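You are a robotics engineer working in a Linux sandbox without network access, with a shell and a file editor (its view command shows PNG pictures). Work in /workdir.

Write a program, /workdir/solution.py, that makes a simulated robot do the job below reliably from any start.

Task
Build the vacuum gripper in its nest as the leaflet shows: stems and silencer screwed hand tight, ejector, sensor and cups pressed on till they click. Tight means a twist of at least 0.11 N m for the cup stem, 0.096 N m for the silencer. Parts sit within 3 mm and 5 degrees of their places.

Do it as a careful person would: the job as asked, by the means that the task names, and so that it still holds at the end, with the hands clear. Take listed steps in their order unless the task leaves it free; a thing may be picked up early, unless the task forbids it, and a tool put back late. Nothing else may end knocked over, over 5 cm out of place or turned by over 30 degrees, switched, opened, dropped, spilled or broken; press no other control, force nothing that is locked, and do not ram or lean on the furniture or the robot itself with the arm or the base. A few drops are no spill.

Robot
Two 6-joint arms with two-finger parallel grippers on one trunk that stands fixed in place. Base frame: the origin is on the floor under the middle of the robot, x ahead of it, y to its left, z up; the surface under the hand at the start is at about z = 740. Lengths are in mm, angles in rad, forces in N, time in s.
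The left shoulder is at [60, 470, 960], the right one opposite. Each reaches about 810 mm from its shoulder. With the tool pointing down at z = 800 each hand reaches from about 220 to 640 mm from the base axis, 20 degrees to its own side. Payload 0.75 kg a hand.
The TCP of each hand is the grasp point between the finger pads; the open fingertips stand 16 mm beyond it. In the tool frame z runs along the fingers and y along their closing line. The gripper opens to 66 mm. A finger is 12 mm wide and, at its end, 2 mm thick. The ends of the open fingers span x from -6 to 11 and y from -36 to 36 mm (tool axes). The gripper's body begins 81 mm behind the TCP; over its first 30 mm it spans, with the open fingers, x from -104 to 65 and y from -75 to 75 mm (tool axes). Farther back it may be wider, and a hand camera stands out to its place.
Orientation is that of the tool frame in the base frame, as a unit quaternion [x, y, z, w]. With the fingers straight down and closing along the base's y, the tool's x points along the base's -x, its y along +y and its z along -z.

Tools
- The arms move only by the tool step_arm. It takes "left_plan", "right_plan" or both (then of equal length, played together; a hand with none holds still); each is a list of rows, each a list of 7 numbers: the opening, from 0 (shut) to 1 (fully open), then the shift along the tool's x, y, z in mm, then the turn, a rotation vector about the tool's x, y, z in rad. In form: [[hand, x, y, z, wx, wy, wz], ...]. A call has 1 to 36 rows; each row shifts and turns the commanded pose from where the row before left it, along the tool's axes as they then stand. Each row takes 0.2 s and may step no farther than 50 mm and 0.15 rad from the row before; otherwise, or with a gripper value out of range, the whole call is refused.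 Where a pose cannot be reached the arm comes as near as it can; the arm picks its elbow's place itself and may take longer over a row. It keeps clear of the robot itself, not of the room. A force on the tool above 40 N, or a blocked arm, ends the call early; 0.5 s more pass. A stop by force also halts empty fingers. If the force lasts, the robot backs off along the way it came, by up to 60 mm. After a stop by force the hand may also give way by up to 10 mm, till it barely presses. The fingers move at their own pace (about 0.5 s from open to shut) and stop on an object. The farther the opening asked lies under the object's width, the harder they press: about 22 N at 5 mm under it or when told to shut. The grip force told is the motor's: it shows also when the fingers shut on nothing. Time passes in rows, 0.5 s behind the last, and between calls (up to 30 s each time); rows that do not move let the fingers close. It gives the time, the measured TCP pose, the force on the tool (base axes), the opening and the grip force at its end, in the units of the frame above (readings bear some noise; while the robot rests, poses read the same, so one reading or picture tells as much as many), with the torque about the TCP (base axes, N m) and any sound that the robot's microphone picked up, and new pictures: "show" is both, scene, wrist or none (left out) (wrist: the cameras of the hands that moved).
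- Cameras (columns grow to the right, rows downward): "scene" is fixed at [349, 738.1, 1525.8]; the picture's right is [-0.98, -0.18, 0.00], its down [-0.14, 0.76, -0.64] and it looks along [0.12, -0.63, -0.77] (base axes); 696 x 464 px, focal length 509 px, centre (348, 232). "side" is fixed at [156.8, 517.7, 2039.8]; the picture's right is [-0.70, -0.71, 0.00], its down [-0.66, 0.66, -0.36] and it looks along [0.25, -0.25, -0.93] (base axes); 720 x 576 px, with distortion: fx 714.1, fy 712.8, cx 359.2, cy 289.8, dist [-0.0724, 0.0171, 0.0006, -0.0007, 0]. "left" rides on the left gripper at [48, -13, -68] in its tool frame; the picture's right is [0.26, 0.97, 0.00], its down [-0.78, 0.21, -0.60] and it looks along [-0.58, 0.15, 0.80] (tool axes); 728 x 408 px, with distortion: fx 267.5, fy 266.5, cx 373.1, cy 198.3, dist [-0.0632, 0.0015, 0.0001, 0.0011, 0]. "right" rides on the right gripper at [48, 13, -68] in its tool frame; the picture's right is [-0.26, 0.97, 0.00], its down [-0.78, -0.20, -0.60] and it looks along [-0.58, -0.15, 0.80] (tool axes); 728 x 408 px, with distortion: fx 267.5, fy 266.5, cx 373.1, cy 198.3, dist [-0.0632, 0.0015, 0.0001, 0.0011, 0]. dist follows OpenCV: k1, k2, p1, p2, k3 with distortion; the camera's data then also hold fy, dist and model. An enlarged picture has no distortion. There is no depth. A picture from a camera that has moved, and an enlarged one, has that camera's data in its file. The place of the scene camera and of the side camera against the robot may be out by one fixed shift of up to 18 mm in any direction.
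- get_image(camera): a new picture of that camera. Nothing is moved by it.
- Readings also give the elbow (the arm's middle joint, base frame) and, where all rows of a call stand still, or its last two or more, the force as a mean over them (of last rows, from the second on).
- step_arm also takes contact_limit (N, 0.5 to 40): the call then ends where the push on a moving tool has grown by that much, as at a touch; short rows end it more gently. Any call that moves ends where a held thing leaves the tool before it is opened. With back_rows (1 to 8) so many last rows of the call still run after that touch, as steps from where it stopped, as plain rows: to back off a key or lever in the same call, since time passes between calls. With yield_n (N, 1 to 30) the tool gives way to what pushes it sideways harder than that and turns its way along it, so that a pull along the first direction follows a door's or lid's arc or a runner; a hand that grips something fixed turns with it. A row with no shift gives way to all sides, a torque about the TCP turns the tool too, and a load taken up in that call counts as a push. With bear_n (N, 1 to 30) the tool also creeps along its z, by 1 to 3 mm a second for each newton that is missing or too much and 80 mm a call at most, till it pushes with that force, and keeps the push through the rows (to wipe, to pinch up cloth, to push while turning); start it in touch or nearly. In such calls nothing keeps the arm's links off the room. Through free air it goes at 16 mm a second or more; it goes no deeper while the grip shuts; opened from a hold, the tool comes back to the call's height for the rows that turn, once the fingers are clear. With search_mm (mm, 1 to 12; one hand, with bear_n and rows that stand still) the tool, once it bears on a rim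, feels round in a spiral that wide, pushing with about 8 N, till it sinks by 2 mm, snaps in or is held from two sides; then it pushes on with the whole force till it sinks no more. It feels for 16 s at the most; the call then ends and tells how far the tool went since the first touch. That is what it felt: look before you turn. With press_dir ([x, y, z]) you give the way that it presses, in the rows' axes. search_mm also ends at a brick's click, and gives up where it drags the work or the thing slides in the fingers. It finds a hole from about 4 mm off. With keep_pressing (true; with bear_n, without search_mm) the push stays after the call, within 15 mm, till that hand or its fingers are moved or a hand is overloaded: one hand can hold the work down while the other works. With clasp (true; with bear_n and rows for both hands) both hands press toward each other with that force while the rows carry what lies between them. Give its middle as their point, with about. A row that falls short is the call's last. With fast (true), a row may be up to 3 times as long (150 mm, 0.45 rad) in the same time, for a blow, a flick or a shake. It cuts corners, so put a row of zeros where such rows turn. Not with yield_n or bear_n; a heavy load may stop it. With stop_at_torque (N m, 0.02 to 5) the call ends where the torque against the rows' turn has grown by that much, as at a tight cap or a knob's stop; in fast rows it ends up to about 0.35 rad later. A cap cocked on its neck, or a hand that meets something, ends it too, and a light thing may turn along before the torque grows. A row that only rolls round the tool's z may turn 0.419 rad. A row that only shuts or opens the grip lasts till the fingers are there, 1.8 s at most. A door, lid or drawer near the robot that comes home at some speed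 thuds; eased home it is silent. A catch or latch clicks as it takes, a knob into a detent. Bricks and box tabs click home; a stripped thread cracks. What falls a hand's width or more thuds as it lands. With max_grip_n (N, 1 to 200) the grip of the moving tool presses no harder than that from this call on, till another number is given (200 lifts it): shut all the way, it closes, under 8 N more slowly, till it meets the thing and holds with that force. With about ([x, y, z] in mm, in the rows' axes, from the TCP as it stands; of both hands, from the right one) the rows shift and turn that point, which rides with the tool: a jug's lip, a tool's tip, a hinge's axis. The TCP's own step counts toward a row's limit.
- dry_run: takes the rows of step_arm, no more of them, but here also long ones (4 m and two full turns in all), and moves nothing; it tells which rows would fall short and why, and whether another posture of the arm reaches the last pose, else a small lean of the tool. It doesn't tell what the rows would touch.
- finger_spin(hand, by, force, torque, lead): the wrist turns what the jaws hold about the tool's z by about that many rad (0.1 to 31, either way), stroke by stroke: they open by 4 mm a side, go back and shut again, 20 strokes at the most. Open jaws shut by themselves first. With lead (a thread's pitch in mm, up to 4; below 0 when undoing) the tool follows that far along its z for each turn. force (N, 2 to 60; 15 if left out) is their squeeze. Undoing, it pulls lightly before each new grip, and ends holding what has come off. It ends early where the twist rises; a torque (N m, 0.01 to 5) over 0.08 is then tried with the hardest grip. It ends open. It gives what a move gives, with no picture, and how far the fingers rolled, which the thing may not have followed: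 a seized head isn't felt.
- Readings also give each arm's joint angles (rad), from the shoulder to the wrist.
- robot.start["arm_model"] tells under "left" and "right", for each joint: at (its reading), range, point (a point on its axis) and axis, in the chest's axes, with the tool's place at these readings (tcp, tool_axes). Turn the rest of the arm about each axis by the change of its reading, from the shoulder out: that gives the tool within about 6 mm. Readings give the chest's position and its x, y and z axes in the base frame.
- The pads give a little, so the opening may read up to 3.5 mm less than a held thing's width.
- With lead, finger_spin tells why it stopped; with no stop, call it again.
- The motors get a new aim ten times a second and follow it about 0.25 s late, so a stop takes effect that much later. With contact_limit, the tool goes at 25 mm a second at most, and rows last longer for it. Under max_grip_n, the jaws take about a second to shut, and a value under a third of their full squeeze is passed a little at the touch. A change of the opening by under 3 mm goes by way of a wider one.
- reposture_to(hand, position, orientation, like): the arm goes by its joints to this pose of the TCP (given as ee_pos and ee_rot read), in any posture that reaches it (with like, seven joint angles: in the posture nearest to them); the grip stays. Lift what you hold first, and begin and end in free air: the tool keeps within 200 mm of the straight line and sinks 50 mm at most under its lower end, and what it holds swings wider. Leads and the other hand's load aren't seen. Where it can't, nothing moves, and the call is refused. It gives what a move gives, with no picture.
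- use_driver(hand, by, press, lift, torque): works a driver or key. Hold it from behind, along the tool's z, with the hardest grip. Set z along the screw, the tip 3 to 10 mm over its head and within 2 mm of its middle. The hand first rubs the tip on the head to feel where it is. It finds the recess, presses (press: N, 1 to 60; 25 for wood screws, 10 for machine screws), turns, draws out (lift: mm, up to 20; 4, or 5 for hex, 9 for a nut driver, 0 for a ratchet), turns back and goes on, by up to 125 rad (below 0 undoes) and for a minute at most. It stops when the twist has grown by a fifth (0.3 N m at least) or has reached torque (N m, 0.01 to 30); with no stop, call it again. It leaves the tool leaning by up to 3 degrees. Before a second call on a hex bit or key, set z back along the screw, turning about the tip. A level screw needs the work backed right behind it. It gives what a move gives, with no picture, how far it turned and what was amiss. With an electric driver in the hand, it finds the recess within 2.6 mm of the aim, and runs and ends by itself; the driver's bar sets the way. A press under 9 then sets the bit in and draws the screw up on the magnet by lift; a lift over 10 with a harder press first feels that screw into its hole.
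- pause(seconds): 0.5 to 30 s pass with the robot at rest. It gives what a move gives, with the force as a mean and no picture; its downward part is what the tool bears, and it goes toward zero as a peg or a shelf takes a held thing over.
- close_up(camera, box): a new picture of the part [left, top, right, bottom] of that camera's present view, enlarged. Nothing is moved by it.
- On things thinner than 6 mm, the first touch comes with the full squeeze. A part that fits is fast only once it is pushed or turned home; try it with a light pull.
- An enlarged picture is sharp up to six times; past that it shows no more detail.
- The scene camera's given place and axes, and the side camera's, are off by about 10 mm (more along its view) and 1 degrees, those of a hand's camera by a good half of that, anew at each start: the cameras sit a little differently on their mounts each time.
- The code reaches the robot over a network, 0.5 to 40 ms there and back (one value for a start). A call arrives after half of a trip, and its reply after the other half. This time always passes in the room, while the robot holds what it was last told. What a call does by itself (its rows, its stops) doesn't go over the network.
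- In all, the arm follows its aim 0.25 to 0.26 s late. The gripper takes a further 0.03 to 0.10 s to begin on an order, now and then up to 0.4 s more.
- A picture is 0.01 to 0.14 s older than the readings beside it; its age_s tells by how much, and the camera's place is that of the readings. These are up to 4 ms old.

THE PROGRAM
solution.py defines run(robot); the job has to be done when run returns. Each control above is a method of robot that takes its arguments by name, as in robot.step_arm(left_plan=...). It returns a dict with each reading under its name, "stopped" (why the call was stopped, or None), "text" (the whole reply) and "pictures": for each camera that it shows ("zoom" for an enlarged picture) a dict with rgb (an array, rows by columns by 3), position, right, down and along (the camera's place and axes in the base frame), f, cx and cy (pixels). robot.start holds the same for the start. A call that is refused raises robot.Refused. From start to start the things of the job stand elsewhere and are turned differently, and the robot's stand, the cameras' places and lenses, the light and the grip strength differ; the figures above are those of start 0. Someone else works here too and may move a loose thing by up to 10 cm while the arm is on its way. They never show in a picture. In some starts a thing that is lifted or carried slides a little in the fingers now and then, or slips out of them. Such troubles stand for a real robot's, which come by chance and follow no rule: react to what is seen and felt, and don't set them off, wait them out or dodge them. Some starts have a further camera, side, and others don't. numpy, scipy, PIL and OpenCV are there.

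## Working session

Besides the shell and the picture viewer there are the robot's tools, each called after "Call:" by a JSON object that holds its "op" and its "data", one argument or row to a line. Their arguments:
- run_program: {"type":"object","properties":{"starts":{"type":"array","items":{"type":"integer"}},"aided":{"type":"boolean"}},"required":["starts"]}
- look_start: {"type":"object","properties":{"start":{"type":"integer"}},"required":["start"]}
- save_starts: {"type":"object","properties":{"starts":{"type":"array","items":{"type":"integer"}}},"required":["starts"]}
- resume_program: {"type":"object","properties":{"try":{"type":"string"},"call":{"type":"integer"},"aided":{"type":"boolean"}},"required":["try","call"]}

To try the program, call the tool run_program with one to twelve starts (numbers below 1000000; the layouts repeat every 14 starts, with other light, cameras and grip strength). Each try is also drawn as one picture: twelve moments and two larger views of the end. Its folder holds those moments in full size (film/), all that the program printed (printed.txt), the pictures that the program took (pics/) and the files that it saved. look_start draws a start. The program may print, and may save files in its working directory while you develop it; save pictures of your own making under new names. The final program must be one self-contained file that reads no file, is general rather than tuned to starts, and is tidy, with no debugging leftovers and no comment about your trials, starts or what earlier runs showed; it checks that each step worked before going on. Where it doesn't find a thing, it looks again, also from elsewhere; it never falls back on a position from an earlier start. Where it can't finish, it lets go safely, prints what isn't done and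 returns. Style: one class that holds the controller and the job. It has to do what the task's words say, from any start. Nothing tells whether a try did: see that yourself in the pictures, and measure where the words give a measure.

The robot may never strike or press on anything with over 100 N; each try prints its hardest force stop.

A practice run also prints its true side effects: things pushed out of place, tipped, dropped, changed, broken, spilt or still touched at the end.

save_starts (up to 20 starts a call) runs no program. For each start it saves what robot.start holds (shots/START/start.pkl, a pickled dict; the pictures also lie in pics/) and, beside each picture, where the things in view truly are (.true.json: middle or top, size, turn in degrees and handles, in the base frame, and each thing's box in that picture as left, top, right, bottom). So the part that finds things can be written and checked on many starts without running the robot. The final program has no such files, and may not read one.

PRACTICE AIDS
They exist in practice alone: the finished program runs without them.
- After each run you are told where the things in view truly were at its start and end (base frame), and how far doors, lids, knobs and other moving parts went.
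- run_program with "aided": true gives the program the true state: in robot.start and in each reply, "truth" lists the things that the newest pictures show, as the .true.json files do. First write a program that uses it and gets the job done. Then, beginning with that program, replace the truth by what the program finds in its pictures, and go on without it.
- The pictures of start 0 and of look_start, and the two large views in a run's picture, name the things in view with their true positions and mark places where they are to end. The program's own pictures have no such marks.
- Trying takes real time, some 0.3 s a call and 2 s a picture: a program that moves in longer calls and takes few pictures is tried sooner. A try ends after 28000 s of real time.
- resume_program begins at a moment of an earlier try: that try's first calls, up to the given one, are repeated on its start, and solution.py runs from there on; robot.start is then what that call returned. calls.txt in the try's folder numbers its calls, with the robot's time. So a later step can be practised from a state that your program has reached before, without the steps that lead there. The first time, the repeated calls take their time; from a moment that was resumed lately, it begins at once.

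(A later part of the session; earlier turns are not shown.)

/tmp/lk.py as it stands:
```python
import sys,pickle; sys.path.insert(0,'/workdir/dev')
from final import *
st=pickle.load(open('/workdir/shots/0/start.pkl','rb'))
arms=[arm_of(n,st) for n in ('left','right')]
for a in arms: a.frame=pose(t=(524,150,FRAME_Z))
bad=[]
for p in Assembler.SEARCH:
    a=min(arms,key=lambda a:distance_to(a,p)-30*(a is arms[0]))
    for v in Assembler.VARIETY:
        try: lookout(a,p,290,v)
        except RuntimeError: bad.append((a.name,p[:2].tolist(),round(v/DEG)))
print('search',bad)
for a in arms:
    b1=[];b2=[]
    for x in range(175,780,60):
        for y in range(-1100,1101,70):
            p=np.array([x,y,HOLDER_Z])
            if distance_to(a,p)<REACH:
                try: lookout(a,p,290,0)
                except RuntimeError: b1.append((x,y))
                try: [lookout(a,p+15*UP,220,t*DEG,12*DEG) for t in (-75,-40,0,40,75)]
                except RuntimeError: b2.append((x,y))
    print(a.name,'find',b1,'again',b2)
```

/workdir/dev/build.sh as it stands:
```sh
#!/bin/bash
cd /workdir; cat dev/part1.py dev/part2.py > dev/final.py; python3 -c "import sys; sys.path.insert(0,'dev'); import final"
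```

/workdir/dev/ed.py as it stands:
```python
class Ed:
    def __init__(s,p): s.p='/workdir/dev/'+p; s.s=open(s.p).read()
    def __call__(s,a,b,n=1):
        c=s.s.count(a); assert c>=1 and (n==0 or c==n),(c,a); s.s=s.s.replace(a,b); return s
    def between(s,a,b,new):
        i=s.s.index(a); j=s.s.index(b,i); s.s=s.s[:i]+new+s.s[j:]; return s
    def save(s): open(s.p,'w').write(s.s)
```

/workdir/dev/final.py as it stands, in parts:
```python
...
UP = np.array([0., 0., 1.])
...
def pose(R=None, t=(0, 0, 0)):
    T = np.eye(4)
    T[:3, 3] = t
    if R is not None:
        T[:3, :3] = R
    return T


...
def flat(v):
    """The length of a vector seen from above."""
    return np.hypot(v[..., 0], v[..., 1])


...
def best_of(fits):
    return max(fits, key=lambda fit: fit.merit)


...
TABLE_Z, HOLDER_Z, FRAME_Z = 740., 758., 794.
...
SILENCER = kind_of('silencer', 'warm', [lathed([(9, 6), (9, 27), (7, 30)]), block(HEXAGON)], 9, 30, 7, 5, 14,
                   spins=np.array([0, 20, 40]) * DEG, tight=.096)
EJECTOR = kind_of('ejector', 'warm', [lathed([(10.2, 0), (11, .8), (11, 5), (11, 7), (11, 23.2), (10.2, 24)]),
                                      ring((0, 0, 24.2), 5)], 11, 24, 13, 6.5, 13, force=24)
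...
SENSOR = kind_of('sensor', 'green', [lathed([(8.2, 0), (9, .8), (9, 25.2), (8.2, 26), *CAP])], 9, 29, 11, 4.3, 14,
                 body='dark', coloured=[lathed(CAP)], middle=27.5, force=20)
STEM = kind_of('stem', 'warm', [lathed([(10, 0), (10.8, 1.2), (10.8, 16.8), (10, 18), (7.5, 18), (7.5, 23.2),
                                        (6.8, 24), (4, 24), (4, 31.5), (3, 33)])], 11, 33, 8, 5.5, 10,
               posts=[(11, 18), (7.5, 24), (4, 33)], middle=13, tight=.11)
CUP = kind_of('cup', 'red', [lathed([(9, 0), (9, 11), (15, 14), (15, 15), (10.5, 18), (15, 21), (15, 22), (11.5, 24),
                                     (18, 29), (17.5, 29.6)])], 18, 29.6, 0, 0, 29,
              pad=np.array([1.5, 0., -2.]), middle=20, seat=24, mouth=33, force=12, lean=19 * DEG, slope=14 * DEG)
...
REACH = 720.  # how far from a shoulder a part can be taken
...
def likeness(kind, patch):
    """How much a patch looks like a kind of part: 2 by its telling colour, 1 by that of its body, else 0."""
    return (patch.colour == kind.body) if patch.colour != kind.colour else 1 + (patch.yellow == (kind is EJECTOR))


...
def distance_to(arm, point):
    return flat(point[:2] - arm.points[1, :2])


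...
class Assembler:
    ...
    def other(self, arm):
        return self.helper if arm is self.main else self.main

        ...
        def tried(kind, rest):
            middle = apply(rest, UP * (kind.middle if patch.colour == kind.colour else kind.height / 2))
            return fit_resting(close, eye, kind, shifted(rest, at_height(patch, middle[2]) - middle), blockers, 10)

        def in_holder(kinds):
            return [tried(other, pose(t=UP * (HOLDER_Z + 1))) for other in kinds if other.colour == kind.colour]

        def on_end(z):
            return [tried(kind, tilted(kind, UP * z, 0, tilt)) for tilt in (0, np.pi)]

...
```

```bash
cd /workdir; sed -i 's/distance_to(a,p)<REACH:/distance_to(a,p)<REACH+100:/' /tmp/lk.py; python3 /tmp/lk.py | cut -c1-900; diff dev/frozen_1.py dev/final.py | grep -c '^[<>]'; grep -n "def identify" -A40 dev/frozen_1.py | head -60
```

```text
search []
left find [] again []
right find [] again []
186
1240:    def identify(self, arm, kind, patch):
1241-        """How the part of a patch rests (upright, upside down or lying), if it is of that kind."""
1242-        eye, blockers = camera(arm), own_blockers(arm)
1243-        close = self.zoom(arm, apply(inv(eye), patch.at + corners_of((-38, 38), (-38, 38), (-15, 5))))
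1244-
1245-        def tried(kind, rest):
1246-            middle = apply(rest, UP * (kind.middle if patch.colour == kind.colour else kind.height / 2))
1247-            return fit_resting(close, eye, kind, shifted(rest, at_height(patch, middle[2]) - middle), blockers, 10)
1248-
1249-        def on_end(z):
1250-            rests = pose(t=UP * (z + kind.spigot)), pose(rot([np.pi, 0, 0]), UP * (z + kind.height))
1251-            return [tried(kind, rest) for rest in rests]
1252-
1253-        alike = (STEM, SILENCER) if kind.tight else [kind]
1254-        fits = [tried(other, pose(t=UP * (HOLDER_Z + 1))) for other in alike] + on_end(TABLE_Z)
1255-        if best_of(fits).score < .62:
1256-            fits += on_end(HOLDER_Z) + on_end(FRAME_Z)
1257-            fits += [tried(kind, lying(kind, UP * TABLE_Z, heading)) for heading in HEADINGS]
1258-            fits.sort(key=lambda fit: -fit.merit)
1259-            if not on_its_end(fits[0].rest):
1260-                fits += [tried(kind, raised(fit.rest, dz)) for fit in fits[:2] for dz in (0, 9, 18, 36, 54)]
1261-        fit = best_of(fits)
1262-        return fit.rest if fit.kind is kind and fit.score > .46 else None
1263-
1264-    def take(self, arm, part, goal, askew=0.):
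1265-        """Pick a part up, with the tool about at goal."""
1266-        kind, width = part.kind, span(part.kind, inv(part.rest) @ goal)
1267-        self.travel(arm, raised(goal, 45), 56)
1268-        close = self.zoom_on(arm, kind, inv(camera(arm)) @ part.rest, 14, kind.spigot)
1269-        fit = fit_resting(close, camera(arm), kind, part.rest, own_blockers(arm), 12)
1270-        if fit.score < .42:
1271-            raise RuntimeError(f'the {kind.name} is no longer there')
1272-        seen, goal = straightened(kind, camera(arm) @ fit.T, askew), fit.rest @ inv(part.rest) @ goal
1273-        self.move(arm, raised(goal, 32), width + GAP)
1274-        self.guide(arm, PAD, apply(raised(goal, 32), PAD), 2.5)
1275-        self.move(arm, raised(goal, 4), mm=8)
1276-        self.guide(arm, PAD, apply(goal, PAD), 1)
1277-        held = Record(kind=kind, T=inv(tool(arm)) @ seen, rest=fit.rest, goal=goal, seated=False, patience=1)
1278-        self.grip(arm, [0, 0, 0])
1279-        if not .65 * width < arm.width < width + 2:
1280-            raise RuntimeError(f'the fingers missed the {kind.name}')
```

```bash
cd /workdir; python3 - <<'E'
import re,glob
import numpy as np
A=[];B=[]
for f in glob.glob('runs/04[89]_start*/dev.txt'):
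    for l in open(f):
        if ' identify' in l or ' again' in l:
            d={k:(float(s),float(m)) for k,s,m in re.findall(r'(stem|sile|ejec):(\d\.\d\d)/(\d\.\d\d)/',l)}
            if len(d)==3:
                if d['ejec'][0]>.75: A.append(d['ejec'][1]-max(d['stem'][1],d['sile'][1]))
                elif max(d['stem'][0],d['sile'][0])>.68: B.append(max(d['stem'][1],d['sile'][1])-d['ejec'][1])
print(len(A),np.sort(A)[:8].round(2),len(B),np.sort(B)[:8].round(2))
E
```

```text
47 [1.14 1.3  1.41 1.46 1.47 1.47 1.47 1.49] 56 [0.54 0.65 0.68 0.68 0.69 0.74 0.77 0.83]
```

```bash
cd /workdir/dev; PYTHONPATH=. python3 - <<'E'
from ed import Ed
e=Ed('part2.py')
e("""        def in_holder(kinds):
            return [tried(other, pose(t=UP * (HOLDER_Z + 1))) for other in kinds if other.colour == kind.colour]

""","")
e("""        fits = in_holder((STEM, SILENCER) if kind.tight else [kind]) + on_end(TABLE_Z)
        if best_of(fits).score < .62:
            fits += in_holder([EJECTOR] if kind.tight else (STEM, SILENCER)) + on_end(HOLDER_Z) + on_end(FRAME_Z)
""","""        alike = [other for other in (SILENCER, EJECTOR, SENSOR, STEM, CUP) if other.colour == kind.colour]
        fits = [tried(other, pose(t=UP * (HOLDER_Z + 1))) for other in alike] + on_end(TABLE_Z)
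        if best_of(fits).score < .62:
            fits += on_end(HOLDER_Z) + on_end(FRAME_Z)
""")
e("""        likely = [patch for patch in loose
                  if likeness(kind, patch) and all(flat(patch.at - spot) > 25 for spot in skipped)]
""","""        likely = [patch for patch in loose if likeness(kind, patch) and distance_to(arm, patch.at) < REACH + 100
                  and all(flat(patch.at - spot) > 25 for spot in skipped)]
""")
e.save()
E
cd ..; bash dev/build.sh; python3 /tmp/lint.py; awk 'length>120' dev/final.py; sed -n 468,560p dev/part1.py; diff dev/frozen_1.py dev/final.py | head -150 | cut -c1-130 | grep -v "^---" | head -90
```

```text
undefined set()
unused {'__init__', '_'}
self? set()
fields never read {'white', 'red', 'green', 'blue', 'dark', 'warm'}
1642
                  **{**usual, **more})


HEXAGON = [(r * np.cos(a), r * np.sin(a), z) for a in np.arange(6) * 60 * DEG
           for r, z in ((10.4, .6), (10.4, 5.4), (9.7, 6))]
SILENCER = kind_of('silencer', 'warm', [lathed([(9, 6), (9, 27), (7, 30)]), block(HEXAGON)], 9, 30, 7, 5, 14,
                   spins=np.array([0, 20, 40]) * DEG, tight=.096)
EJECTOR = kind_of('ejector', 'warm', [lathed([(10.2, 0), (11, .8), (11, 5), (11, 7), (11, 23.2), (10.2, 24)]),
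                                      ring((0, 0, 24.2), 5)], 11, 24, 13, 6.5, 13, force=24)
CAP = [(6.5, 26), (6.5, 28.2), (5.7, 29)]
SENSOR = kind_of('sensor', 'green', [lathed([(8.2, 0), (9, .8), (9, 25.2), (8.2, 26), *CAP])], 9, 29, 11, 4.3, 14,
                 body='dark', coloured=[lathed(CAP)], middle=27.5, force=20)
STEM = kind_of('stem', 'warm', [lathed([(10, 0), (10.8, 1.2), (10.8, 16.8), (10, 18), (7.5, 18), (7.5, 23.2),
                                        (6.8, 24), (4, 24), (4, 31.5), (3, 33)])], 11, 33, 8, 5.5, 10,
               posts=[(11, 18), (7.5, 24), (4, 33)], middle=13, tight=.11)
CUP = kind_of('cup', 'red', [lathed([(9, 0), (9, 11), (15, 14), (15, 15), (10.5, 18), (15, 21), (15, 22), (11.5, 24),
                                     (18, 29), (17.5, 29.6)])], 18, 29.6, 0, 0, 29,
              pad=np.array([1.5, 0., -2.]), middle=20, seat=24, mouth=33, force=12, lean=19 * DEG, slope=14 * DEG)


def gripping(kind, base, yaw, lean):
    """The tool's pose to hold a part that stands at base. From the side it is held with the fingertips."""
    R = facing(yaw, lean)
    pad, height = (kind.pad, kind.grip) if abs(lean) < 48 * DEG else (PAD, min(kind.grip, 18))
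    return pose(R, base + UP * height - R @ pad)


def side_hold(kind, lean):
    """The tool's pose in the axes of a part that it holds by its sides, at that lean to its axis."""
    return gripping(kind, np.zeros(3), np.pi * (lean < 0), lean)


def end_holds(kind):
    """The tool's poses in the axes of a lying part that it holds by its ends."""
    turns = [rot(UP * lean) @ [[0, 0, 1], [side, 0, 0], [0, side, 0]]
             for lean in (0, .15, -.15, .35, -.35, .6, -.6) for side in (1, -1)]
    return [pose(R, UP * (kind.height - kind.spigot) / 2 - R @ PAD) for R in turns]


def span(kind, hold):
    """A part's width between the fingers."""
    return kind.height + kind.spigot if abs(hold[2, 1]) > .7 else 2 * kind.radius


def middle_of(kind, T):
    return apply(T, UP * (kind.height - kind.spigot) / 2)


def tilted(kind, spot, heading, tilt):
    """The pose of a part that rests on a spot with its top tilted towards a heading."""
    T = pose(rot(UP * heading) @ rot([0, tilt, 0]))
    z = np.hypot(min(kind.radius, 15) * np.sin(tilt), (kind.height + kind.spigot) / 2 * np.cos(tilt))
    return shifted(T, spot + UP * z - middle_of(kind, T))


def lying(kind, spot, heading):
    return tilted(kind, spot, heading, np.pi / 2 - kind.slope)


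def resting(T):
    """A round part's pose without its spin: exactly on end where it nearly is, else with its x downwards."""
    axis = T[:3, 2]
    if on_its_end(T):
        return pose(np.diag([1, np.sign(axis[2]), np.sign(axis[2])]), T[:3, 3])
    side = unit(np.cross(UP, axis))
    return pose(np.c_[np.cross(side, axis), side, axis], T[:3, 3])


def on_its_end(T):
    return abs(T[2, 2]) > .95


def upright(T):
    return T[2, 2] > .95


def leaning(kind, T):
    return not on_its_end(T) and abs(tilt_of(T) - np.pi / 2 + kind.slope) > 12 * DEG


# ---------------------------------------------------------------- the hand, in the tool's axes

WEDGE = np.array([(8.05, 0, 16), (-2.1, 0, 16), (7.8, 1.8, 16), (-2, 1, 16),
                  (15.5, 3.8, -25), (-16.1, 3.8, -25), (16, 19.8, -25), (-16, 19.8, -25)])
KNUCKLE = np.array([(x, y, z) for x, z in ((16, -22), (26, -46), (27, -56), (20, -75), (-26, -75), (-26, -50),
                                           (-16, -22)) for y in (5, 26)], float)
FINGER_POINTS = np.vstack([cloud(WEDGE, 4), cloud(KNUCKLE, 7)])
BODY_POINTS = np.vstack([cloud(corners_of(*box), 12) for box in (
    ((-22, 31), (-75, 75), (-96, -68)), ((-110, -35), (-22, 22), (-130, -86)), ((-35, 25), (-30, 30), (-200, -96)))])
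CAMERA_POINTS = cloud(corners_of((-9, 9), (-9, 9), (-19, 0)), 4)


def both_sides(points, width):
102c102
<     return np.arccos(min(T[2, 2], 1))
>     return np.arccos(np.clip(T[2, 2], -1, 1))
511a512,522
> def middle_of(kind, T):
>     return apply(T, UP * (kind.height - kind.spigot) / 2)
> 
> 
> def tilted(kind, spot, heading, tilt):
>     """The pose of a part that rests on a spot with its top tilted towards a heading."""
>     T = pose(rot(UP * heading) @ rot([0, tilt, 0]))
>     z = np.hypot(min(kind.radius, 15) * np.sin(tilt), (kind.height + kind.spigot) / 2 * np.cos(tilt))
>     return shifted(T, spot + UP * z - middle_of(kind, T))
> 
> 
513,515c524
<     """The pose of a part that lies on a spot with its top towards a heading."""
<     R = rot(UP * heading) @ rot([0, np.pi / 2 - kind.slope, 0])
<     return pose(R, spot + UP * min(kind.radius, 15) - R[:, 2] * kind.height / 2)
>     return tilted(kind, spot, heading, np.pi / 2 - kind.slope)
534a544,547
> def leaning(kind, T):
>     return not on_its_end(T) and abs(tilt_of(T) - np.pi / 2 + kind.slope) > 12 * DEG
> 
> 
703c716
< ASIDE = np.array([90, -90, 70, -70, 110, -110, 140, -130]) * DEG  # leans to a part's axis that serve to turn it over
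> ASIDE = np.array([90, -90, 70, -70, 110, -110, 140, -130, 180, 160, -160, -50, -25]) * DEG  # leans for fallen parts
704a718
> LEANING = [(heading, tilt * DEG) for tilt, n in ((30, 3), (60, 2), (120, 2), (150, 3)) for heading in HEADINGS[::n]]
708a723,724
> BETWEEN = np.array([380., 0., TABLE_Z])  # a part of the table that both hands reach
> TRUNK = 245.  # how near to the base's axis a wrist may come
785c801,802
<     """Measure a part that rests about like that. rest is the pose found, in the base frame."""
>     """Measure a part that rests about like that. rest is the pose found, in the base frame; one that would
>     reach through the table is brought nearer."""
788a806,808
>     T = eye @ fit.T
>     sunk = (tilted(kind, UP * (TABLE_Z - 3), 0, tilt_of(T)) - T)[2, 3] * (not on_its_end(T))
>     fit.T[:3, 3] *= 1 - max(sunk, 0) / (eye - T)[2, 3]
792a813,825
> def bettered(view, eye, fit, blockers):
>     """The fit of a part that may lean on something, made better by trying it at other angles."""
>     middle = middle_of(fit.kind, fit.rest)
>     for _ in range(3):
>         rest = shifted(fit.rest, middle - middle_of(fit.kind, fit.rest))
>         rests = [swung(rest, middle, axis * angle) for axis in rest[:3, :2].T for angle in (.2, -.2)]
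>         best = best_of(fit_resting(view, eye, fit.kind, rest, blockers, 8) for rest in rests)
>         if best.merit < fit.merit + .02:
>             break
>         fit = best
>     return fit
> 
> 
814c847
<     """For each pose, how far the open hand keeps from other things and from the leaflet's side of the table;
>     """For each pose, how far the open hand keeps from other things, the trunk and the leaflet's side of the table;
824c857
<                          (back + .5 * (P[:, 2] - TABLE_Z) - P[:, 0]).min())
>                          (back + .5 * (P[:, 2] - TABLE_Z) - P[:, 0]).min(), flat(apply(T, -200 * UP)) - TRUNK)
837c870
<     """Ways to take a part at all, each a hold, the tool's pose and the turn by which the fingers set it straight."""
>     """Ways to take a part at all, each a hold, the tool's pose and the turn by which that hold is askew."""
851a885,900
> def layings(arm, part, lean, spots, posts):
>     """Lists of ways to put a part on the spots, best first: a cup upright, so that the arm can take it at that lean;
>     lying, so that the arm can raise it; and a fallen part anyhow, so that it comes to lie elsewhere."""
>     kind = part.kind
>     headings = sorted(HEADINGS, key=lambda heading: np.cos(heading - bearing(arm, BETWEEN)))
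>     stood = [pose(t=spot) for spot in spots[:15] if kind is CUP]
>     laid = [lying(kind, spot, heading) for spot in spots for heading in headings]
>     yield [rest for rest in stood if grasp(arm, kind, rest, side_hold(kind, lean), posts) is not None]
>     yield [rest for rest in laid if all(grasp(arm, kind, straightened(kind, rest, askew), side_hold(kind, LEANS[-1]),
>                                               posts) is not None for askew in (-.1, .1))]
>     if not upright(part.rest):
>         others = [spot for spot in spots[:8] if flat(spot - part.at) > 30 or on_its_end(part.rest)]
>         for tilt in (90 * DEG, 120 * DEG):
>             yield [raised(tilted(kind, spot, heading, tilt), 7) for spot in others for heading in headings]
> 
> 
911d959
<     BETWEEN = np.array([380., 0., TABLE_Z])  # a part of the table that both hands reach
922a971
>         self.misses = 0  # grasps that failed in a row
1183c1232
<         places += sorted(self.SEARCH, key=lambda point: flat(point - self.BETWEEN - (150, 0, 0)))[:12]
>         places += sorted(self.SEARCH, key=lambda point: flat(point - BETWEEN - (150, 0, 0)))[:12]
1224,1225c1273,1274
<         view = self.visit(arm, lookout(arm, np.array([*point[:2], HOLDER_Z]), 290, self.variety))
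```

```bash
cd /workdir; cp dev/final.py dev/frozen_2.py; cp dev/frozen_2.py solution.py; md5sum solution.py; grep -nE "print\(|open\(|pickle|import " solution.py
```

```text
e6aaf19c4885ca3fd624d8d3846c04bd  solution.py
8:from contextlib import suppress
9:from itertools import islice, product
10:from types import SimpleNamespace as Record
12:import cv2
13:import numpy as np
14:from scipy.ndimage import gaussian_filter1d, minimum_filter1d
15:from scipy.optimize import least_squares
16:from scipy.spatial import ConvexHull
17:from scipy.spatial.transform import Rotation
1622:                print('Trouble:', trouble)
1637:        print('The vacuum gripper is built.' if built else 'Not done: ' + (', '.join(missing) or 'levelling the frame'))
```

Call:
{"op": "run_program", "data": {
  "starts": [28,29,30,31,46,33,34,49,50,37,52,40]
}}

```text
start 28: the program ran to its end; ended at 1165 s after 839 calls; force stops 0; side effects: none; picture: runs/050_start28/film.png
truly, at the start (base frame, mm): silencer middle [539.0, 382.0, 770.0], turned -95.0 degrees; ejector cartridge middle [544.0, 436.0, 764.0], turned -95.0 degrees; vacuum sensor middle [535.0, 329.0, 766.0], turned -95.0 degrees; cup stem middle [414.0, 479.0, 771.0], turned -101.0 degrees; cup stem middle [404.0, 432.0, 771.0], turned -101.0 degrees; cup stem middle [395.0, 385.0, 771.0], turned -101.0 degrees; cup stem middle [385.0, 337.0, 771.0], turned -101.0 degrees; suction cup middle [479.0, -10.0, 773.0], turned -76.0 degrees; suction cup middle [495.0, -74.0, 773.0], turned -76.0 degrees; suction cup middle [510.0, -138.0, 773.0], turned -76.0 degrees; suction cup middle [526.0, -202.0, 773.0], turned -76.0 degrees; stem holder middle [399.0, 408.0, 749.0], turned -101.0 degrees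; fittings holder middle [539.0, 382.0, 749.0], turned -95.0 degrees; cup holder middle [502.0, -106.0, 752.0], turned -76.0 degrees; gripper frame middle [524.0, 150.0, 771.0], turned -90.0 degrees; leaflet middle [768.0, 229.0, 873.0], turned -108.0 degrees
truly, at the end (base frame, mm): silencer middle [524.0, 150.0, 806.0], turned -80.0 degrees; ejector cartridge middle [524.0, 192.0, 800.0], turned -134.0 degrees; vacuum sensor middle [524.0, 106.0, 802.0], turned -145.0 degrees; cup stem middle [475.0, 228.0, 807.0], turned -134.0 degrees; cup stem middle [572.0, 71.0, 807.0], turned 164.0 degrees; cup stem middle [474.0, 72.0, 807.0], turned -80.0 degrees; cup stem middle [573.0, 227.0, 807.0], turned -104.0 degrees; suction cup middle [474.0, 72.0, 833.0], turned -62.0 degrees; suction cup middle [572.0, 71.0, 833.0], turned -42.0 degrees; suction cup middle [573.0, 227.0, 833.0], turned -38.0 degrees; suction cup middle [475.0, 228.0, 833.0], turned -19.0 degrees; stem holder middle [400.0, 408.0, 749.0], turned -101.0 degrees; fittings holder middle [540.0, 382.0, 749.0], turned -95.0 degrees
The vacuum gripper is built.

start 29: the program ran to its end; ended at 1144 s after 844 calls; force stops 0; side effects: none; picture: runs/050_start29/film.png
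truly, at the start (base frame, mm): silencer middle [630.0, 419.0, 770.0], turned -104.0 degrees; ejector cartridge middle [643.0, 472.0, 764.0], turned -104.0 degrees; vacuum sensor middle [618.0, 367.0, 766.0], turned -104.0 degrees; cup stem middle [455.0, 468.0, 771.0], turned -82.0 degrees; cup stem middle [462.0, 420.0, 771.0], turned -82.0 degrees; cup stem middle [468.0, 373.0, 771.0], turned -82.0 degrees; cup stem middle [475.0, 325.0, 771.0], turned -82.0 degrees; suction cup middle [596.0, -34.0, 773.0], turned -107.0 degrees; suction cup middle [576.0, -97.0, 773.0], turned -107.0 degrees; suction cup middle [557.0, -160.0, 773.0], turned -107.0 degrees; suction cup middle [537.0, -223.0, 773.0], turned -107.0 degrees; gripper frame middle [524.0, 150.0, 771.0], turned -90.0 degrees; cup holder middle [566.0, -129.0, 752.0], turned -107.0 degrees; stem holder middle [465.0, 397.0, 749.0], turned -82.0 degrees; leaflet middle [753.0, 99.0, 873.0], turned -87.0 degrees
truly, at the end (base frame, mm): silencer middle [524.0, 150.0, 806.0], turned -166.0 degrees; ejector cartridge middle [525.0, 193.0, 800.0], turned -142.0 degrees; vacuum sensor middle [523.0, 107.0, 802.0], turned -164.0 degrees; cup stem middle [476.0, 229.0, 807.0], turned -121.0 degrees; cup stem middle [574.0, 227.0, 807.0], turned -72.0 degrees; cup stem middle [572.0, 71.0, 807.0], turned -28.0 degrees; cup stem middle [474.0, 73.0, 807.0], turned -109.0 degrees; suction cup middle [572.0, 71.0, 833.0], turned -106.0 degrees; suction cup middle [474.0, 73.0, 833.0], turned -75.0 degrees; suction cup middle [574.0, 227.0, 833.0], turned -47.0 degrees; suction cup middle [476.0, 229.0, 833.0], turned -40.0 degrees; stem holder middle [464.0, 398.0, 749.0], turned -82.0 degrees; fittings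 holder middle [629.0, 420.0, 749.0], turned -104.0 degrees
The vacuum gripper is built.

start 30: the program ran to its end; ended at 1179 s after 879 calls; force stops 0; side effects: none; picture: runs/050_start30/film.png
truly, at the start (base frame, mm): silencer middle [584.0, 340.0, 770.0], turned -113.0 degrees; ejector cartridge middle [605.0, 390.0, 764.0], turned -113.0 degrees; vacuum sensor middle [563.0, 291.0, 766.0], turned -113.0 degrees; cup stem middle [434.0, 440.0, 771.0], turned -109.0 degrees; cup stem middle [419.0, 394.0, 771.0], turned -109.0 degrees; cup stem middle [404.0, 349.0, 771.0], turned -109.0 degrees; cup stem middle [389.0, 303.0, 771.0], turned -109.0 degrees; suction cup middle [555.0, -52.0, 773.0], turned -74.0 degrees; suction cup middle [573.0, -115.0, 773.0], turned -74.0 degrees; suction cup middle [591.0, -179.0, 773.0], turned -74.0 degrees; suction cup middle [609.0, -242.0, 773.0], turned -74.0 degrees; stem holder middle [411.0, 372.0, 749.0], turned -109.0 degrees; gripper frame middle [524.0, 150.0, 771.0], turned -90.0 degrees; cup holder middle [582.0, -147.0, 752.0], turned -74.0 degrees; fittings holder middle [584.0, 340.0, 749.0], turned -113.0 degrees
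truly, at the end (base frame, mm): silencer middle [524.0, 150.0, 806.0], turned 154.0 degrees; ejector cartridge middle [525.0, 193.0, 800.0], turned -152.0 degrees; vacuum sensor middle [523.0, 107.0, 802.0], turned -120.0 degrees; cup stem middle [476.0, 229.0, 807.0], turned -133.0 degrees; cup stem middle [574.0, 227.0, 807.0], turned -170.0 degrees; cup stem middle [474.0, 73.0, 807.0], turned -88.0 degrees; cup stem middle [572.0, 71.0, 807.0], turned -142.0 degrees; suction cup middle [572.0, 71.0, 833.0], turned 73.0 degrees; suction cup middle [474.0, 73.0, 833.0], turned -26.0 degrees; suction cup middle [574.0, 227.0, 833.0], turned -47.0 degrees; suction cup middle [476.0, 229.0, 833.0], turned 70.0 degrees; stem holder middle [412.0, 372.0, 749.0], turned -109.0 degrees; fittings holder middle [583.0, 341.0, 749.0], turned -113.0 degrees
Trouble: the cup is not seen where it was
The vacuum gripper is built.

start 31: the program ran to its end; ended at 1128 s after 808 calls; force stops 0; side effects: none; picture: runs/050_start31/film.png
truly, at the start (base frame, mm): silencer middle [550.0, 431.0, 770.0], turned -74.0 degrees; ejector cartridge middle [535.0, 483.0, 764.0], turned -74.0 degrees; vacuum sensor middle [565.0, 379.0, 766.0], turned -74.0 degrees; cup stem middle [381.0, 489.0, 771.0], turned -64.0 degrees; cup stem middle [402.0, 446.0, 771.0], turned -64.0 degrees; cup stem middle [424.0, 403.0, 771.0], turned -64.0 degrees; cup stem middle [445.0, 360.0, 771.0], turned -64.0 degrees; suction cup middle [608.0, -63.0, 773.0], turned -105.0 degrees; suction cup middle [591.0, -127.0, 773.0], turned -105.0 degrees; suction cup middle [574.0, -190.0, 773.0], turned -105.0 degrees; suction cup middle [557.0, -254.0, 773.0], turned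 -105.0 degrees; gripper frame middle [524.0, 150.0, 771.0], turned -90.0 degrees; cup holder middle [583.0, -159.0, 752.0], turned -105.0 degrees; stem holder middle [413.0, 425.0, 749.0], turned -64.0 degrees; fittings holder middle [550.0, 431.0, 749.0], turned -74.0 degrees
truly, at the end (base frame, mm): silencer middle [524.0, 150.0, 806.0], turned -118.0 degrees; ejector cartridge middle [525.0, 193.0, 801.0], turned -121.0 degrees; vacuum sensor middle [523.0, 107.0, 802.0], turned -126.0 degrees; cup stem middle [476.0, 229.0, 807.0], turned -107.0 degrees; cup stem middle [574.0, 227.0, 807.0], turned -65.0 degrees; cup stem middle [572.0, 71.0, 807.0], turned -28.0 degrees; cup stem middle [474.0, 73.0, 807.0], turned -92.0 degrees; suction cup middle [572.0, 71.0, 833.0], turned -109.0 degrees; suction cup middle [474.0, 73.0, 833.0], turned -72.0 degrees; suction cup middle [574.0, 227.0, 833.0], turned -50.0 degrees; suction cup middle [476.0, 229.0, 833.0], turned -58.0 degrees; stem holder middle [412.0, 425.0, 749.0], turned -63.0 degrees; fittings holder middle [550.0, 431.0, 749.0], turned -74.0 degrees
The vacuum gripper is built.

start 46: the program ran to its end; ended at 1245 s after 923 calls; force stops 0; side effects: none; picture: runs/050_start46/film.png
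truly, at the start (base frame, mm): silencer middle [624.0, 415.0, 770.0], turned -90.0 degrees; ejector cartridge middle [624.0, 469.0, 764.0], turned -90.0 degrees; vacuum sensor middle [624.0, 361.0, 766.0], turned -90.0 degrees; cup stem middle [443.0, 463.0, 771.0], turned -59.0 degrees; cup stem middle [468.0, 422.0, 771.0], turned -59.0 degrees; cup stem middle [492.0, 381.0, 771.0], turned -59.0 degrees; cup stem middle [517.0, 340.0, 771.0], turned -59.0 degrees; suction cup middle [373.0, 39.0, 773.0], turned -70.0 degrees; suction cup middle [396.0, -23.0, 773.0], turned -70.0 degrees; suction cup middle [418.0, -86.0, 773.0], turned -70.0 degrees; suction cup middle [441.0, -148.0, 773.0], turned -70.0 degrees; stem holder middle [480.0, 401.0, 749.0], turned -59.0 degrees; cup holder middle [407.0, -54.0, 752.0], turned -70.0 degrees; fittings holder middle [624.0, 415.0, 749.0], turned -90.0 degrees; gripper frame middle [574.0, 150.0, 771.0], turned -90.0 degrees
truly, at the end (base frame, mm): silencer middle [574.0, 150.0, 806.0], turned -120.0 degrees; ejector cartridge middle [575.0, 193.0, 800.0], turned -151.0 degrees; vacuum sensor middle [573.0, 107.0, 802.0], turned -143.0 degrees; cup stem middle [526.0, 229.0, 807.0], turned -84.0 degrees; cup stem middle [524.0, 73.0, 807.0], turned -82.0 degrees; cup stem middle [622.0, 71.0, 807.0], turned -33.0 degrees; cup stem middle [624.0, 227.0, 807.0], turned -67.0 degrees; suction cup middle [624.0, 227.0, 833.0], turned -39.0 degrees; suction cup middle [622.0, 71.0, 833.0], turned -23.0 degrees; suction cup middle [524.0, 73.0, 833.0], turned -57.0 degrees; suction cup middle [526.0, 229.0, 833.0], turned -9.0 degrees; stem holder middle [480.0, 402.0, 749.0], turned -59.0 degrees; fittings holder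 middle [623.0, 415.0, 749.0], turned -90.0 degrees
The vacuum gripper is built.

start 33: the program ran to its end; ended at 1209 s after 883 calls; force stops 0; side effects: none; picture: runs/050_start33/film.png
truly, at the start (base frame, mm): silencer middle [563.0, 366.0, 770.0], turned -88.0 degrees; ejector cartridge middle [561.0, 420.0, 764.0], turned -88.0 degrees; vacuum sensor middle [565.0, 312.0, 766.0], turned -88.0 degrees; cup stem middle [380.0, 479.0, 771.0], turned -56.0 degrees; cup stem middle [407.0, 439.0, 771.0], turned -56.0 degrees; cup stem middle [434.0, 400.0, 771.0], turned -56.0 degrees; cup stem middle [461.0, 360.0, 771.0], turned -56.0 degrees; suction cup middle [563.0, 0.0, 773.0], turned -83.0 degrees; suction cup middle [571.0, -66.0, 773.0], turned -83.0 degrees; suction cup middle [580.0, -131.0, 773.0], turned -83.0 degrees; suction cup middle [588.0, -197.0, 773.0], turned -83.0 degrees; gripper frame middle [524.0, 150.0, 771.0], turned -90.0 degrees; cup holder middle [576.0, -98.0, 752.0], turned -83.0 degrees; stem holder middle [421.0, 420.0, 749.0], turned -56.0 degrees; fittings holder middle [563.0, 366.0, 749.0], turned -88.0 degrees
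truly, at the end (base frame, mm): silencer middle [524.0, 150.0, 806.0], turned -87.0 degrees; ejector cartridge middle [525.0, 193.0, 800.0], turned -130.0 degrees; vacuum sensor middle [523.0, 107.0, 802.0], turned -110.0 degrees; cup stem middle [476.0, 229.0, 807.0], turned -88.0 degrees; cup stem middle [574.0, 227.0, 807.0], turned -67.0 degrees; cup stem middle [572.0, 71.0, 807.0], turned -30.0 degrees; cup stem middle [474.0, 73.0, 807.0], turned -85.0 degrees; suction cup middle [574.0, 227.0, 833.0], turned -59.0 degrees; suction cup middle [474.0, 73.0, 833.0], turned -54.0 degrees; suction cup middle [572.0, 71.0, 833.0], turned -33.0 degrees; suction cup middle [476.0, 229.0, 833.0], turned 124.0 degrees; stem holder middle [420.0, 420.0, 749.0], turned -56.0 degrees; fittings holder middle [562.0, 366.0, 749.0], turned -88.0 degrees
Trouble: the fingers missed the cup
The vacuum gripper is built.

start 34: the program ran to its end; ended at 1281 s after 946 calls; force stops 0; side effects: none; picture: runs/050_start34/film.png
truly, at the start (base frame, mm): silencer middle [518.0, 382.0, 770.0], turned -76.0 degrees; ejector cartridge middle [505.0, 434.0, 764.0], turned -76.0 degrees; vacuum sensor middle [532.0, 329.0, 766.0], turned -76.0 degrees; cup stem middle [431.0, 435.0, 771.0], turned -98.0 degrees; cup stem middle [424.0, 388.0, 771.0], turned -98.0 degrees; cup stem middle [417.0, 340.0, 771.0], turned -98.0 degrees; cup stem middle [410.0, 293.0, 771.0], turned -98.0 degrees; suction cup middle [530.0, -70.0, 773.0], turned -75.0 degrees; suction cup middle [547.0, -134.0, 773.0], turned -75.0 degrees; suction cup middle [565.0, -197.0, 773.0], turned -75.0 degrees; suction cup middle [582.0, -261.0, 773.0], turned -75.0 degrees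; stem holder middle [420.0, 364.0, 749.0], turned -98.0 degrees; fittings holder middle [518.0, 382.0, 749.0], turned -76.0 degrees; gripper frame middle [524.0, 150.0, 771.0], turned -90.0 degrees; cup holder middle [556.0, -166.0, 752.0], turned -75.0 degrees
truly, at the end (base frame, mm): silencer middle [524.0, 150.0, 806.0], turned -114.0 degrees; ejector cartridge middle [524.0, 193.0, 800.0], turned -153.0 degrees; vacuum sensor middle [524.0, 107.0, 802.0], turned -97.0 degrees; cup stem middle [475.0, 228.0, 807.0], turned -126.0 degrees; cup stem middle [573.0, 228.0, 807.0], turned -67.0 degrees; cup stem middle [475.0, 72.0, 807.0], turned -86.0 degrees; cup stem middle [573.0, 72.0, 807.0], turned -129.0 degrees; suction cup middle [573.0, 72.0, 833.0], turned -43.0 degrees; suction cup middle [475.0, 72.0, 833.0], turned -55.0 degrees; suction cup middle [573.0, 228.0, 833.0], turned -32.0 degrees; suction cup middle [475.0, 228.0, 833.0], turned -24.0 degrees; stem holder middle [419.0, 364.0, 749.0], turned -98.0 degrees; fittings holder middle [517.0, 382.0, 749.0], turned -76.0 degrees
The vacuum gripper is built.

start 49: the program ran to its end; ended at 1396 s after 1002 calls; force stops 0; side effects: none; picture: runs/050_start49/film.png
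truly, at the start (base frame, mm): silencer middle [556.0, 320.0, 770.0], turned -115.0 degrees; ejector cartridge middle [579.0, 369.0, 764.0], turned -115.0 degrees; vacuum sensor middle [534.0, 271.0, 766.0], turned -115.0 degrees; cup stem middle [358.0, 303.0, 771.0], turned -56.0 degrees; cup stem middle [385.0, 263.0, 771.0], turned -56.0 degrees; cup stem middle [411.0, 223.0, 771.0], turned -56.0 degrees; cup stem middle [438.0, 183.0, 771.0], turned -56.0 degrees; suction cup middle [416.0, -57.0, 773.0], turned -73.0 degrees; suction cup middle [435.0, -120.0, 773.0], turned -73.0 degrees; suction cup middle [454.0, -183.0, 773.0], turned -73.0 degrees; suction cup middle [472.0, -247.0, 773.0], turned -73.0 degrees; stem holder middle [398.0, 243.0, 749.0], turned -56.0 degrees; cup holder middle [444.0, -152.0, 752.0], turned -73.0 degrees; fittings holder middle [556.0, 320.0, 749.0], turned -115.0 degrees; gripper frame middle [574.0, 100.0, 771.0], turned -90.0 degrees
truly, at the end (base frame, mm): silencer middle [574.0, 100.0, 806.0], turned -126.0 degrees; ejector cartridge middle [575.0, 143.0, 800.0], turned -150.0 degrees; vacuum sensor middle [574.0, 57.0, 802.0], turned -71.0 degrees; cup stem middle [526.0, 179.0, 807.0], turned -71.0 degrees; cup stem middle [624.0, 177.0, 807.0], turned -23.0 degrees; cup stem middle [524.0, 23.0, 807.0], turned -30.0 degrees; cup stem middle [622.0, 21.0, 807.0], turned -77.0 degrees; suction cup middle [622.0, 21.0, 833.0], turned -11.0 degrees; suction cup middle [524.0, 23.0, 833.0], turned -26.0 degrees; suction cup middle [624.0, 177.0, 833.0], turned -29.0 degrees; suction cup middle [526.0, 179.0, 833.0], turned -9.0 degrees; stem holder middle [396.0, 244.0, 749.0], turned -57.0 degrees; fittings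 holder middle [556.0, 320.0, 749.0], turned -114.0 degrees; cup holder middle [444.0, -152.0, 752.0], turned -74.0 degrees
Trouble: the stem is not home
Trouble: the fingers missed the cup
The vacuum gripper is built.

start 50: the program ran to its end; ended at 1354 s after 937 calls; force stops 0; side effects: none; picture: runs/050_start50/film.png
truly, at the start (base frame, mm): silencer middle [596.0, 383.0, 770.0], turned -89.0 degrees; ejector cartridge middle [594.0, 437.0, 764.0], turned -89.0 degrees; vacuum sensor middle [597.0, 329.0, 766.0], turned -89.0 degrees; cup stem middle [496.0, 443.0, 771.0], turned -103.0 degrees; cup stem middle [485.0, 397.0, 771.0], turned -103.0 degrees; cup stem middle [474.0, 350.0, 771.0], turned -103.0 degrees; cup stem middle [463.0, 303.0, 771.0], turned -103.0 degrees; suction cup middle [506.0, -37.0, 773.0], turned -103.0 degrees; suction cup middle [491.0, -101.0, 773.0], turned -103.0 degrees; suction cup middle [476.0, -166.0, 773.0], turned -103.0 degrees; suction cup middle [462.0, -230.0, 773.0], turned -103.0 degrees; cup holder middle [484.0, -134.0, 752.0], turned -103.0 degrees; stem holder middle [479.0, 373.0, 749.0], turned -103.0 degrees; gripper frame middle [574.0, 150.0, 771.0], turned -90.0 degrees; fittings holder middle [596.0, 383.0, 749.0], turned -89.0 degrees
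truly, at the end (base frame, mm): silencer middle [574.0, 149.0, 806.0], turned -102.0 degrees; ejector cartridge middle [574.0, 192.0, 800.0], turned -145.0 degrees; vacuum sensor middle [574.0, 106.0, 802.0], turned -138.0 degrees; cup stem middle [525.0, 227.0, 807.0], turned -130.0 degrees; cup stem middle [525.0, 71.0, 807.0], turned -170.0 degrees; cup stem middle [623.0, 71.0, 807.0], turned 171.0 degrees; cup stem middle [623.0, 227.0, 807.0], turned -80.0 degrees; suction cup middle [623.0, 227.0, 833.0], turned -58.0 degrees; suction cup middle [623.0, 71.0, 833.0], turned -51.0 degrees; suction cup middle [525.0, 227.0, 833.0], turned -57.0 degrees; suction cup middle [525.0, 71.0, 833.0], turned -63.0 degrees; stem holder middle [479.0, 374.0, 749.0], turned -103.0 degrees; fittings holder middle [596.0, 383.0, 749.0], turned -89.0 degrees
Trouble: the cup is not seen where it was
Trouble: the cup is not seen where it was
The vacuum gripper is built.

start 37: the program ran to its end; ended at 1086 s after 791 calls; force stops 0; side effects: none; picture: runs/050_start37/film.png
truly, at the start (base frame, mm): silencer middle [512.0, 382.0, 770.0], turned -76.0 degrees; ejector cartridge middle [498.0, 435.0, 764.0], turned -76.0 degrees; vacuum sensor middle [525.0, 330.0, 766.0], turned -76.0 degrees; cup stem middle [420.0, 441.0, 771.0], turned -100.0 degrees; cup stem middle [412.0, 394.0, 771.0], turned -100.0 degrees; cup stem middle [403.0, 347.0, 771.0], turned -100.0 degrees; cup stem middle [394.0, 300.0, 771.0], turned -100.0 degrees; suction cup middle [413.0, -42.0, 773.0], turned -79.0 degrees; suction cup middle [426.0, -107.0, 773.0], turned -79.0 degrees; suction cup middle [439.0, -171.0, 773.0], turned -79.0 degrees; suction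 cup middle [452.0, -236.0, 773.0], turned -79.0 degrees; cup holder middle [433.0, -139.0, 752.0], turned -79.0 degrees; gripper frame middle [524.0, 150.0, 771.0], turned -90.0 degrees; stem holder middle [407.0, 371.0, 749.0], turned -100.0 degrees; fittings holder middle [512.0, 382.0, 749.0], turned -76.0 degrees
truly, at the end (base frame, mm): silencer middle [524.0, 150.0, 806.0], turned -75.0 degrees; ejector cartridge middle [524.0, 193.0, 800.0], turned -153.0 degrees; vacuum sensor middle [524.0, 107.0, 802.0], turned -124.0 degrees; cup stem middle [475.0, 228.0, 807.0], turned -123.0 degrees; cup stem middle [573.0, 228.0, 807.0], turned -66.0 degrees; cup stem middle [573.0, 72.0, 807.0], turned -36.0 degrees; cup stem middle [475.0, 72.0, 807.0], turned -119.0 degrees; suction cup middle [475.0, 72.0, 833.0], turned -66.0 degrees; suction cup middle [573.0, 72.0, 833.0], turned -20.0 degrees; suction cup middle [573.0, 228.0, 833.0], turned -27.0 degrees; suction cup middle [475.0, 228.0, 833.0], turned -26.0 degrees; stem holder middle [408.0, 371.0, 749.0], turned -100.0 degrees; fittings holder middle [511.0, 383.0, 749.0], turned -75.0 degrees
The vacuum gripper is built.

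start 52: the program ran to its end; ended at 1156 s after 795 calls; force stops 0; side effects: none; picture: runs/050_start52/film.png
truly, at the start (base frame, mm): silencer middle [613.0, 367.0, 770.0], turned -55.0 degrees; ejector cartridge middle [582.0, 411.0, 764.0], turned -55.0 degrees; vacuum sensor middle [644.0, 322.0, 766.0], turned -55.0 degrees; cup stem middle [383.0, 393.0, 771.0], turned -78.0 degrees; cup stem middle [393.0, 346.0, 771.0], turned -78.0 degrees; cup stem middle [403.0, 299.0, 771.0], turned -78.0 degrees; cup stem middle [413.0, 252.0, 771.0], turned -78.0 degrees; suction cup middle [408.0, 97.0, 773.0], turned -89.0 degrees; suction cup middle [409.0, 31.0, 773.0], turned -89.0 degrees; suction cup middle [410.0, -35.0, 773.0], turned -89.0 degrees; suction cup middle [411.0, -101.0, 773.0], turned -89.0 degrees; cup holder middle [409.0, -2.0, 752.0], turned -89.0 degrees; gripper frame middle [574.0, 150.0, 771.0], turned -90.0 degrees; stem holder middle [398.0, 323.0, 749.0], turned -78.0 degrees
truly, at the end (base frame, mm): silencer middle [574.0, 149.0, 806.0], turned -73.0 degrees; ejector cartridge middle [574.0, 192.0, 800.0], turned -110.0 degrees; vacuum sensor middle [574.0, 106.0, 802.0], turned -100.0 degrees; cup stem middle [526.0, 228.0, 807.0], turned -99.0 degrees; cup stem middle [525.0, 72.0, 807.0], turned -59.0 degrees; cup stem middle [624.0, 227.0, 807.0], turned -45.0 degrees; cup stem middle [623.0, 71.0, 807.0], turned -44.0 degrees; suction cup middle [526.0, 228.0, 833.0], turned -68.0 degrees; suction cup middle [623.0, 71.0, 833.0], turned -123.0 degrees; suction cup middle [624.0, 227.0, 833.0], turned -56.0 degrees; suction cup middle [525.0, 72.0, 833.0], turned -54.0 degrees; stem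 holder middle [397.0, 323.0, 749.0], turned -78.0 degrees; fittings holder middle [612.0, 367.0, 749.0], turned -55.0 degrees
The vacuum gripper is built.

start 40: the program ran to its end; ended at 1129 s after 836 calls; force stops 0; side effects: none; picture: runs/050_start40/film.png
truly, at the start (base frame, mm): silencer middle [529.0, 344.0, 770.0], turned -90.0 degrees; ejector cartridge middle [530.0, 398.0, 764.0], turned -90.0 degrees; vacuum sensor middle [529.0, 290.0, 766.0], turned -90.0 degrees; cup stem middle [376.0, 478.0, 771.0], turned -104.0 degrees; cup stem middle [364.0, 432.0, 771.0], turned -104.0 degrees; cup stem middle [353.0, 385.0, 771.0], turned -104.0 degrees; cup stem middle [342.0, 339.0, 771.0], turned -104.0 degrees; suction cup middle [529.0, -31.0, 773.0], turned -82.0 degrees; suction cup middle [539.0, -96.0, 773.0], turned -82.0 degrees; suction cup middle [548.0, -161.0, 773.0], turned -82.0 degrees; suction cup middle [558.0, -227.0, 773.0], turned -82.0 degrees; stem holder middle [359.0, 409.0, 749.0], turned -104.0 degrees; gripper frame middle [524.0, 150.0, 771.0], turned -90.0 degrees; cup holder middle [543.0, -129.0, 752.0], turned -82.0 degrees; fittings holder middle [529.0, 344.0, 749.0], turned -90.0 degrees
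truly, at the end (base frame, mm): silencer middle [524.0, 150.0, 806.0], turned -96.0 degrees; ejector cartridge middle [524.0, 193.0, 800.0], turned -139.0 degrees; vacuum sensor middle [524.0, 107.0, 802.0], turned -91.0 degrees; cup stem middle [475.0, 228.0, 807.0], turned -146.0 degrees; cup stem middle [573.0, 228.0, 807.0], turned -84.0 degrees; cup stem middle [475.0, 72.0, 807.0], turned -84.0 degrees; cup stem middle [573.0, 72.0, 807.0], turned -136.0 degrees; suction cup middle [573.0, 72.0, 833.0], turned -65.0 degrees; suction cup middle [475.0, 72.0, 833.0], turned -68.0 degrees; suction cup middle [573.0, 228.0, 833.0], turned -47.0 degrees; suction cup middle [475.0, 228.0, 833.0], turned -32.0 degrees; stem holder middle [359.0, 409.0, 749.0], turned -104.0 degrees; fittings holder middle [529.0, 344.0, 749.0], turned -90.0 degrees
The vacuum gripper is built.
```

```bash
cd /workdir; ls runs/050_start49; ls runs/050_start49/pics | wc -l; head -c 1500 runs/050_start49/calls.txt; echo; cat /tmp/sheet.py; ls /tmp/*.py | tr '\n' ' '
```

```text
calls.txt
film
film.png
pics
printed.txt
solution.py
342
1 2.3 s reposture_to
2 4.0 s reposture_to
3 4.0 s get_image
4 4.9 s reposture_to
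5 7.8 s step_arm
6 7.8 s get_image
7 8.3 s close_up
8 9.7 s reposture_to
9 12.0 s step_arm
10 12.0 s get_image
11 13.0 s reposture_to
12 16.7 s step_arm
13 16.7 s get_image
14 17.7 s reposture_to
15 20.0 s step_arm
16 20.1 s get_image
17 21.4 s reposture_to
18 24.4 s step_arm
19 25.1 s reposture_to
20 29.0 s step_arm
21 29.0 s get_image
22 29.8 s close_up
23 31.5 s reposture_to
24 33.4 s step_arm
25 33.4 s get_image
26 34.4 s reposture_to
27 37.5 s step_arm
28 37.5 s get_image
29 38.5 s reposture_to
30 40.6 s step_arm
31 40.6 s get_image
32 41.9 s reposture_to
33 46.5 s step_arm
34 46.5 s get_image
35 47.4 s reposture_to
36 49.5 s step_arm
37 49.5 s get_image
38 49.7 s close_up
39 51.5 s reposture_to
40 53.8 s step_arm
41 53.8 s close_up
42 55.3 s step_arm
43 56.6 s step_arm
44 57.6 s step_arm
45 58.5 s step_arm
46 59.5 s step_arm
47 60.6 s step_arm
48 62.8 s step_arm
49 62.8 s close_up
50 64.0 s reposture_to
51 67.0 s step_arm
52 67.0 s get_image
53 67.1 s close_up
54 68.8 s step_arm
55 69.5 s step_arm
56 70.2 s step_arm
57 70.3 s close_up
58 71.6 s step_arm
59 72.4 s step_arm
60 73.1 s step_arm
61 73.8 s step_arm
62 74.5 s step_arm
63 75.2 s step_arm
64 76.0 s step_arm
65 76.9 s step_arm
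66 77.8 s step_arm
67 78.7 s step_arm
68 79.7 s step_arm
69 80.6 s step_arm
70 81.6 s step_arm
71 81.6 s close_up
72 84.7 s step_arm
73 88.5 s step_arm
74 92.4 s step_arm
75 96.2 s step_arm
76 100.1 s step_arm

import cv2,numpy as np,glob,sys
run,a,b=sys.argv[1],int(sys.argv[2]),int(sys.argv[3]); w=int(sys.argv[4]) if len(sys.argv)>4 else 240
num=lambda f:int(f.split('/')[-1].split('_')[0])
F=sorted([f for f in glob.glob(f'/workdir/runs/{run}/pics/*.png') if a<=num(f)<=b],key=num)
ims=[]
for f in F:
    im=cv2.imread(f); k=min(w/im.shape[1],w*.62/im.shape[0]); im=cv2.resize(im,None,fx=k,fy=k,interpolation=cv2.INTER_AREA)
    i=np.zeros((int(w*.62)+2,w+2,3),np.uint8); i[:im.shape[0],:im.shape[1]]=im; cv2.putText(i,f.split('/')[-1][:-4],(2,12),0,.4,(0,255,255),1); ims.append(i)
n=1450//w
while len(ims)%n: ims.append(ims[0]*0)
cv2.imwrite('/tmp/m.png',np.vstack([np.hstack(ims[k:k+n]) for k in range(0,len(ims),n)])); print(len(F))
/tmp/b.py /tmp/bl.py /tmp/body.py /tmp/c.py /tmp/c36.py /tmp/col.py /tmp/cov.py /tmp/cov2.py /tmp/d.py /tmp/d2.py /tmp/e.py /tmp/e1.py /tmp/e2.py /tmp/e3.py /tmp/f.py /tmp/fi.py /tmp/fi2.py /tmp/g.py /tmp/h.py /tmp/l.py /tmp/lint.py /tmp/lk.py /tmp/lv.py /tmp/n36.py /tmp/p.py /tmp/plan.py /tmp/plan2.py /tmp/s36.py /tmp/s36b.py /tmp/sheet.py /tmp/stub.py /tmp/stub36.py /tmp/stubS.py /tmp/t.py /tmp/t2.py /tmp/t3.py /tmp/tq.py /tmp/tq2.py /tmp/tr.py /tmp/v.py 
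```

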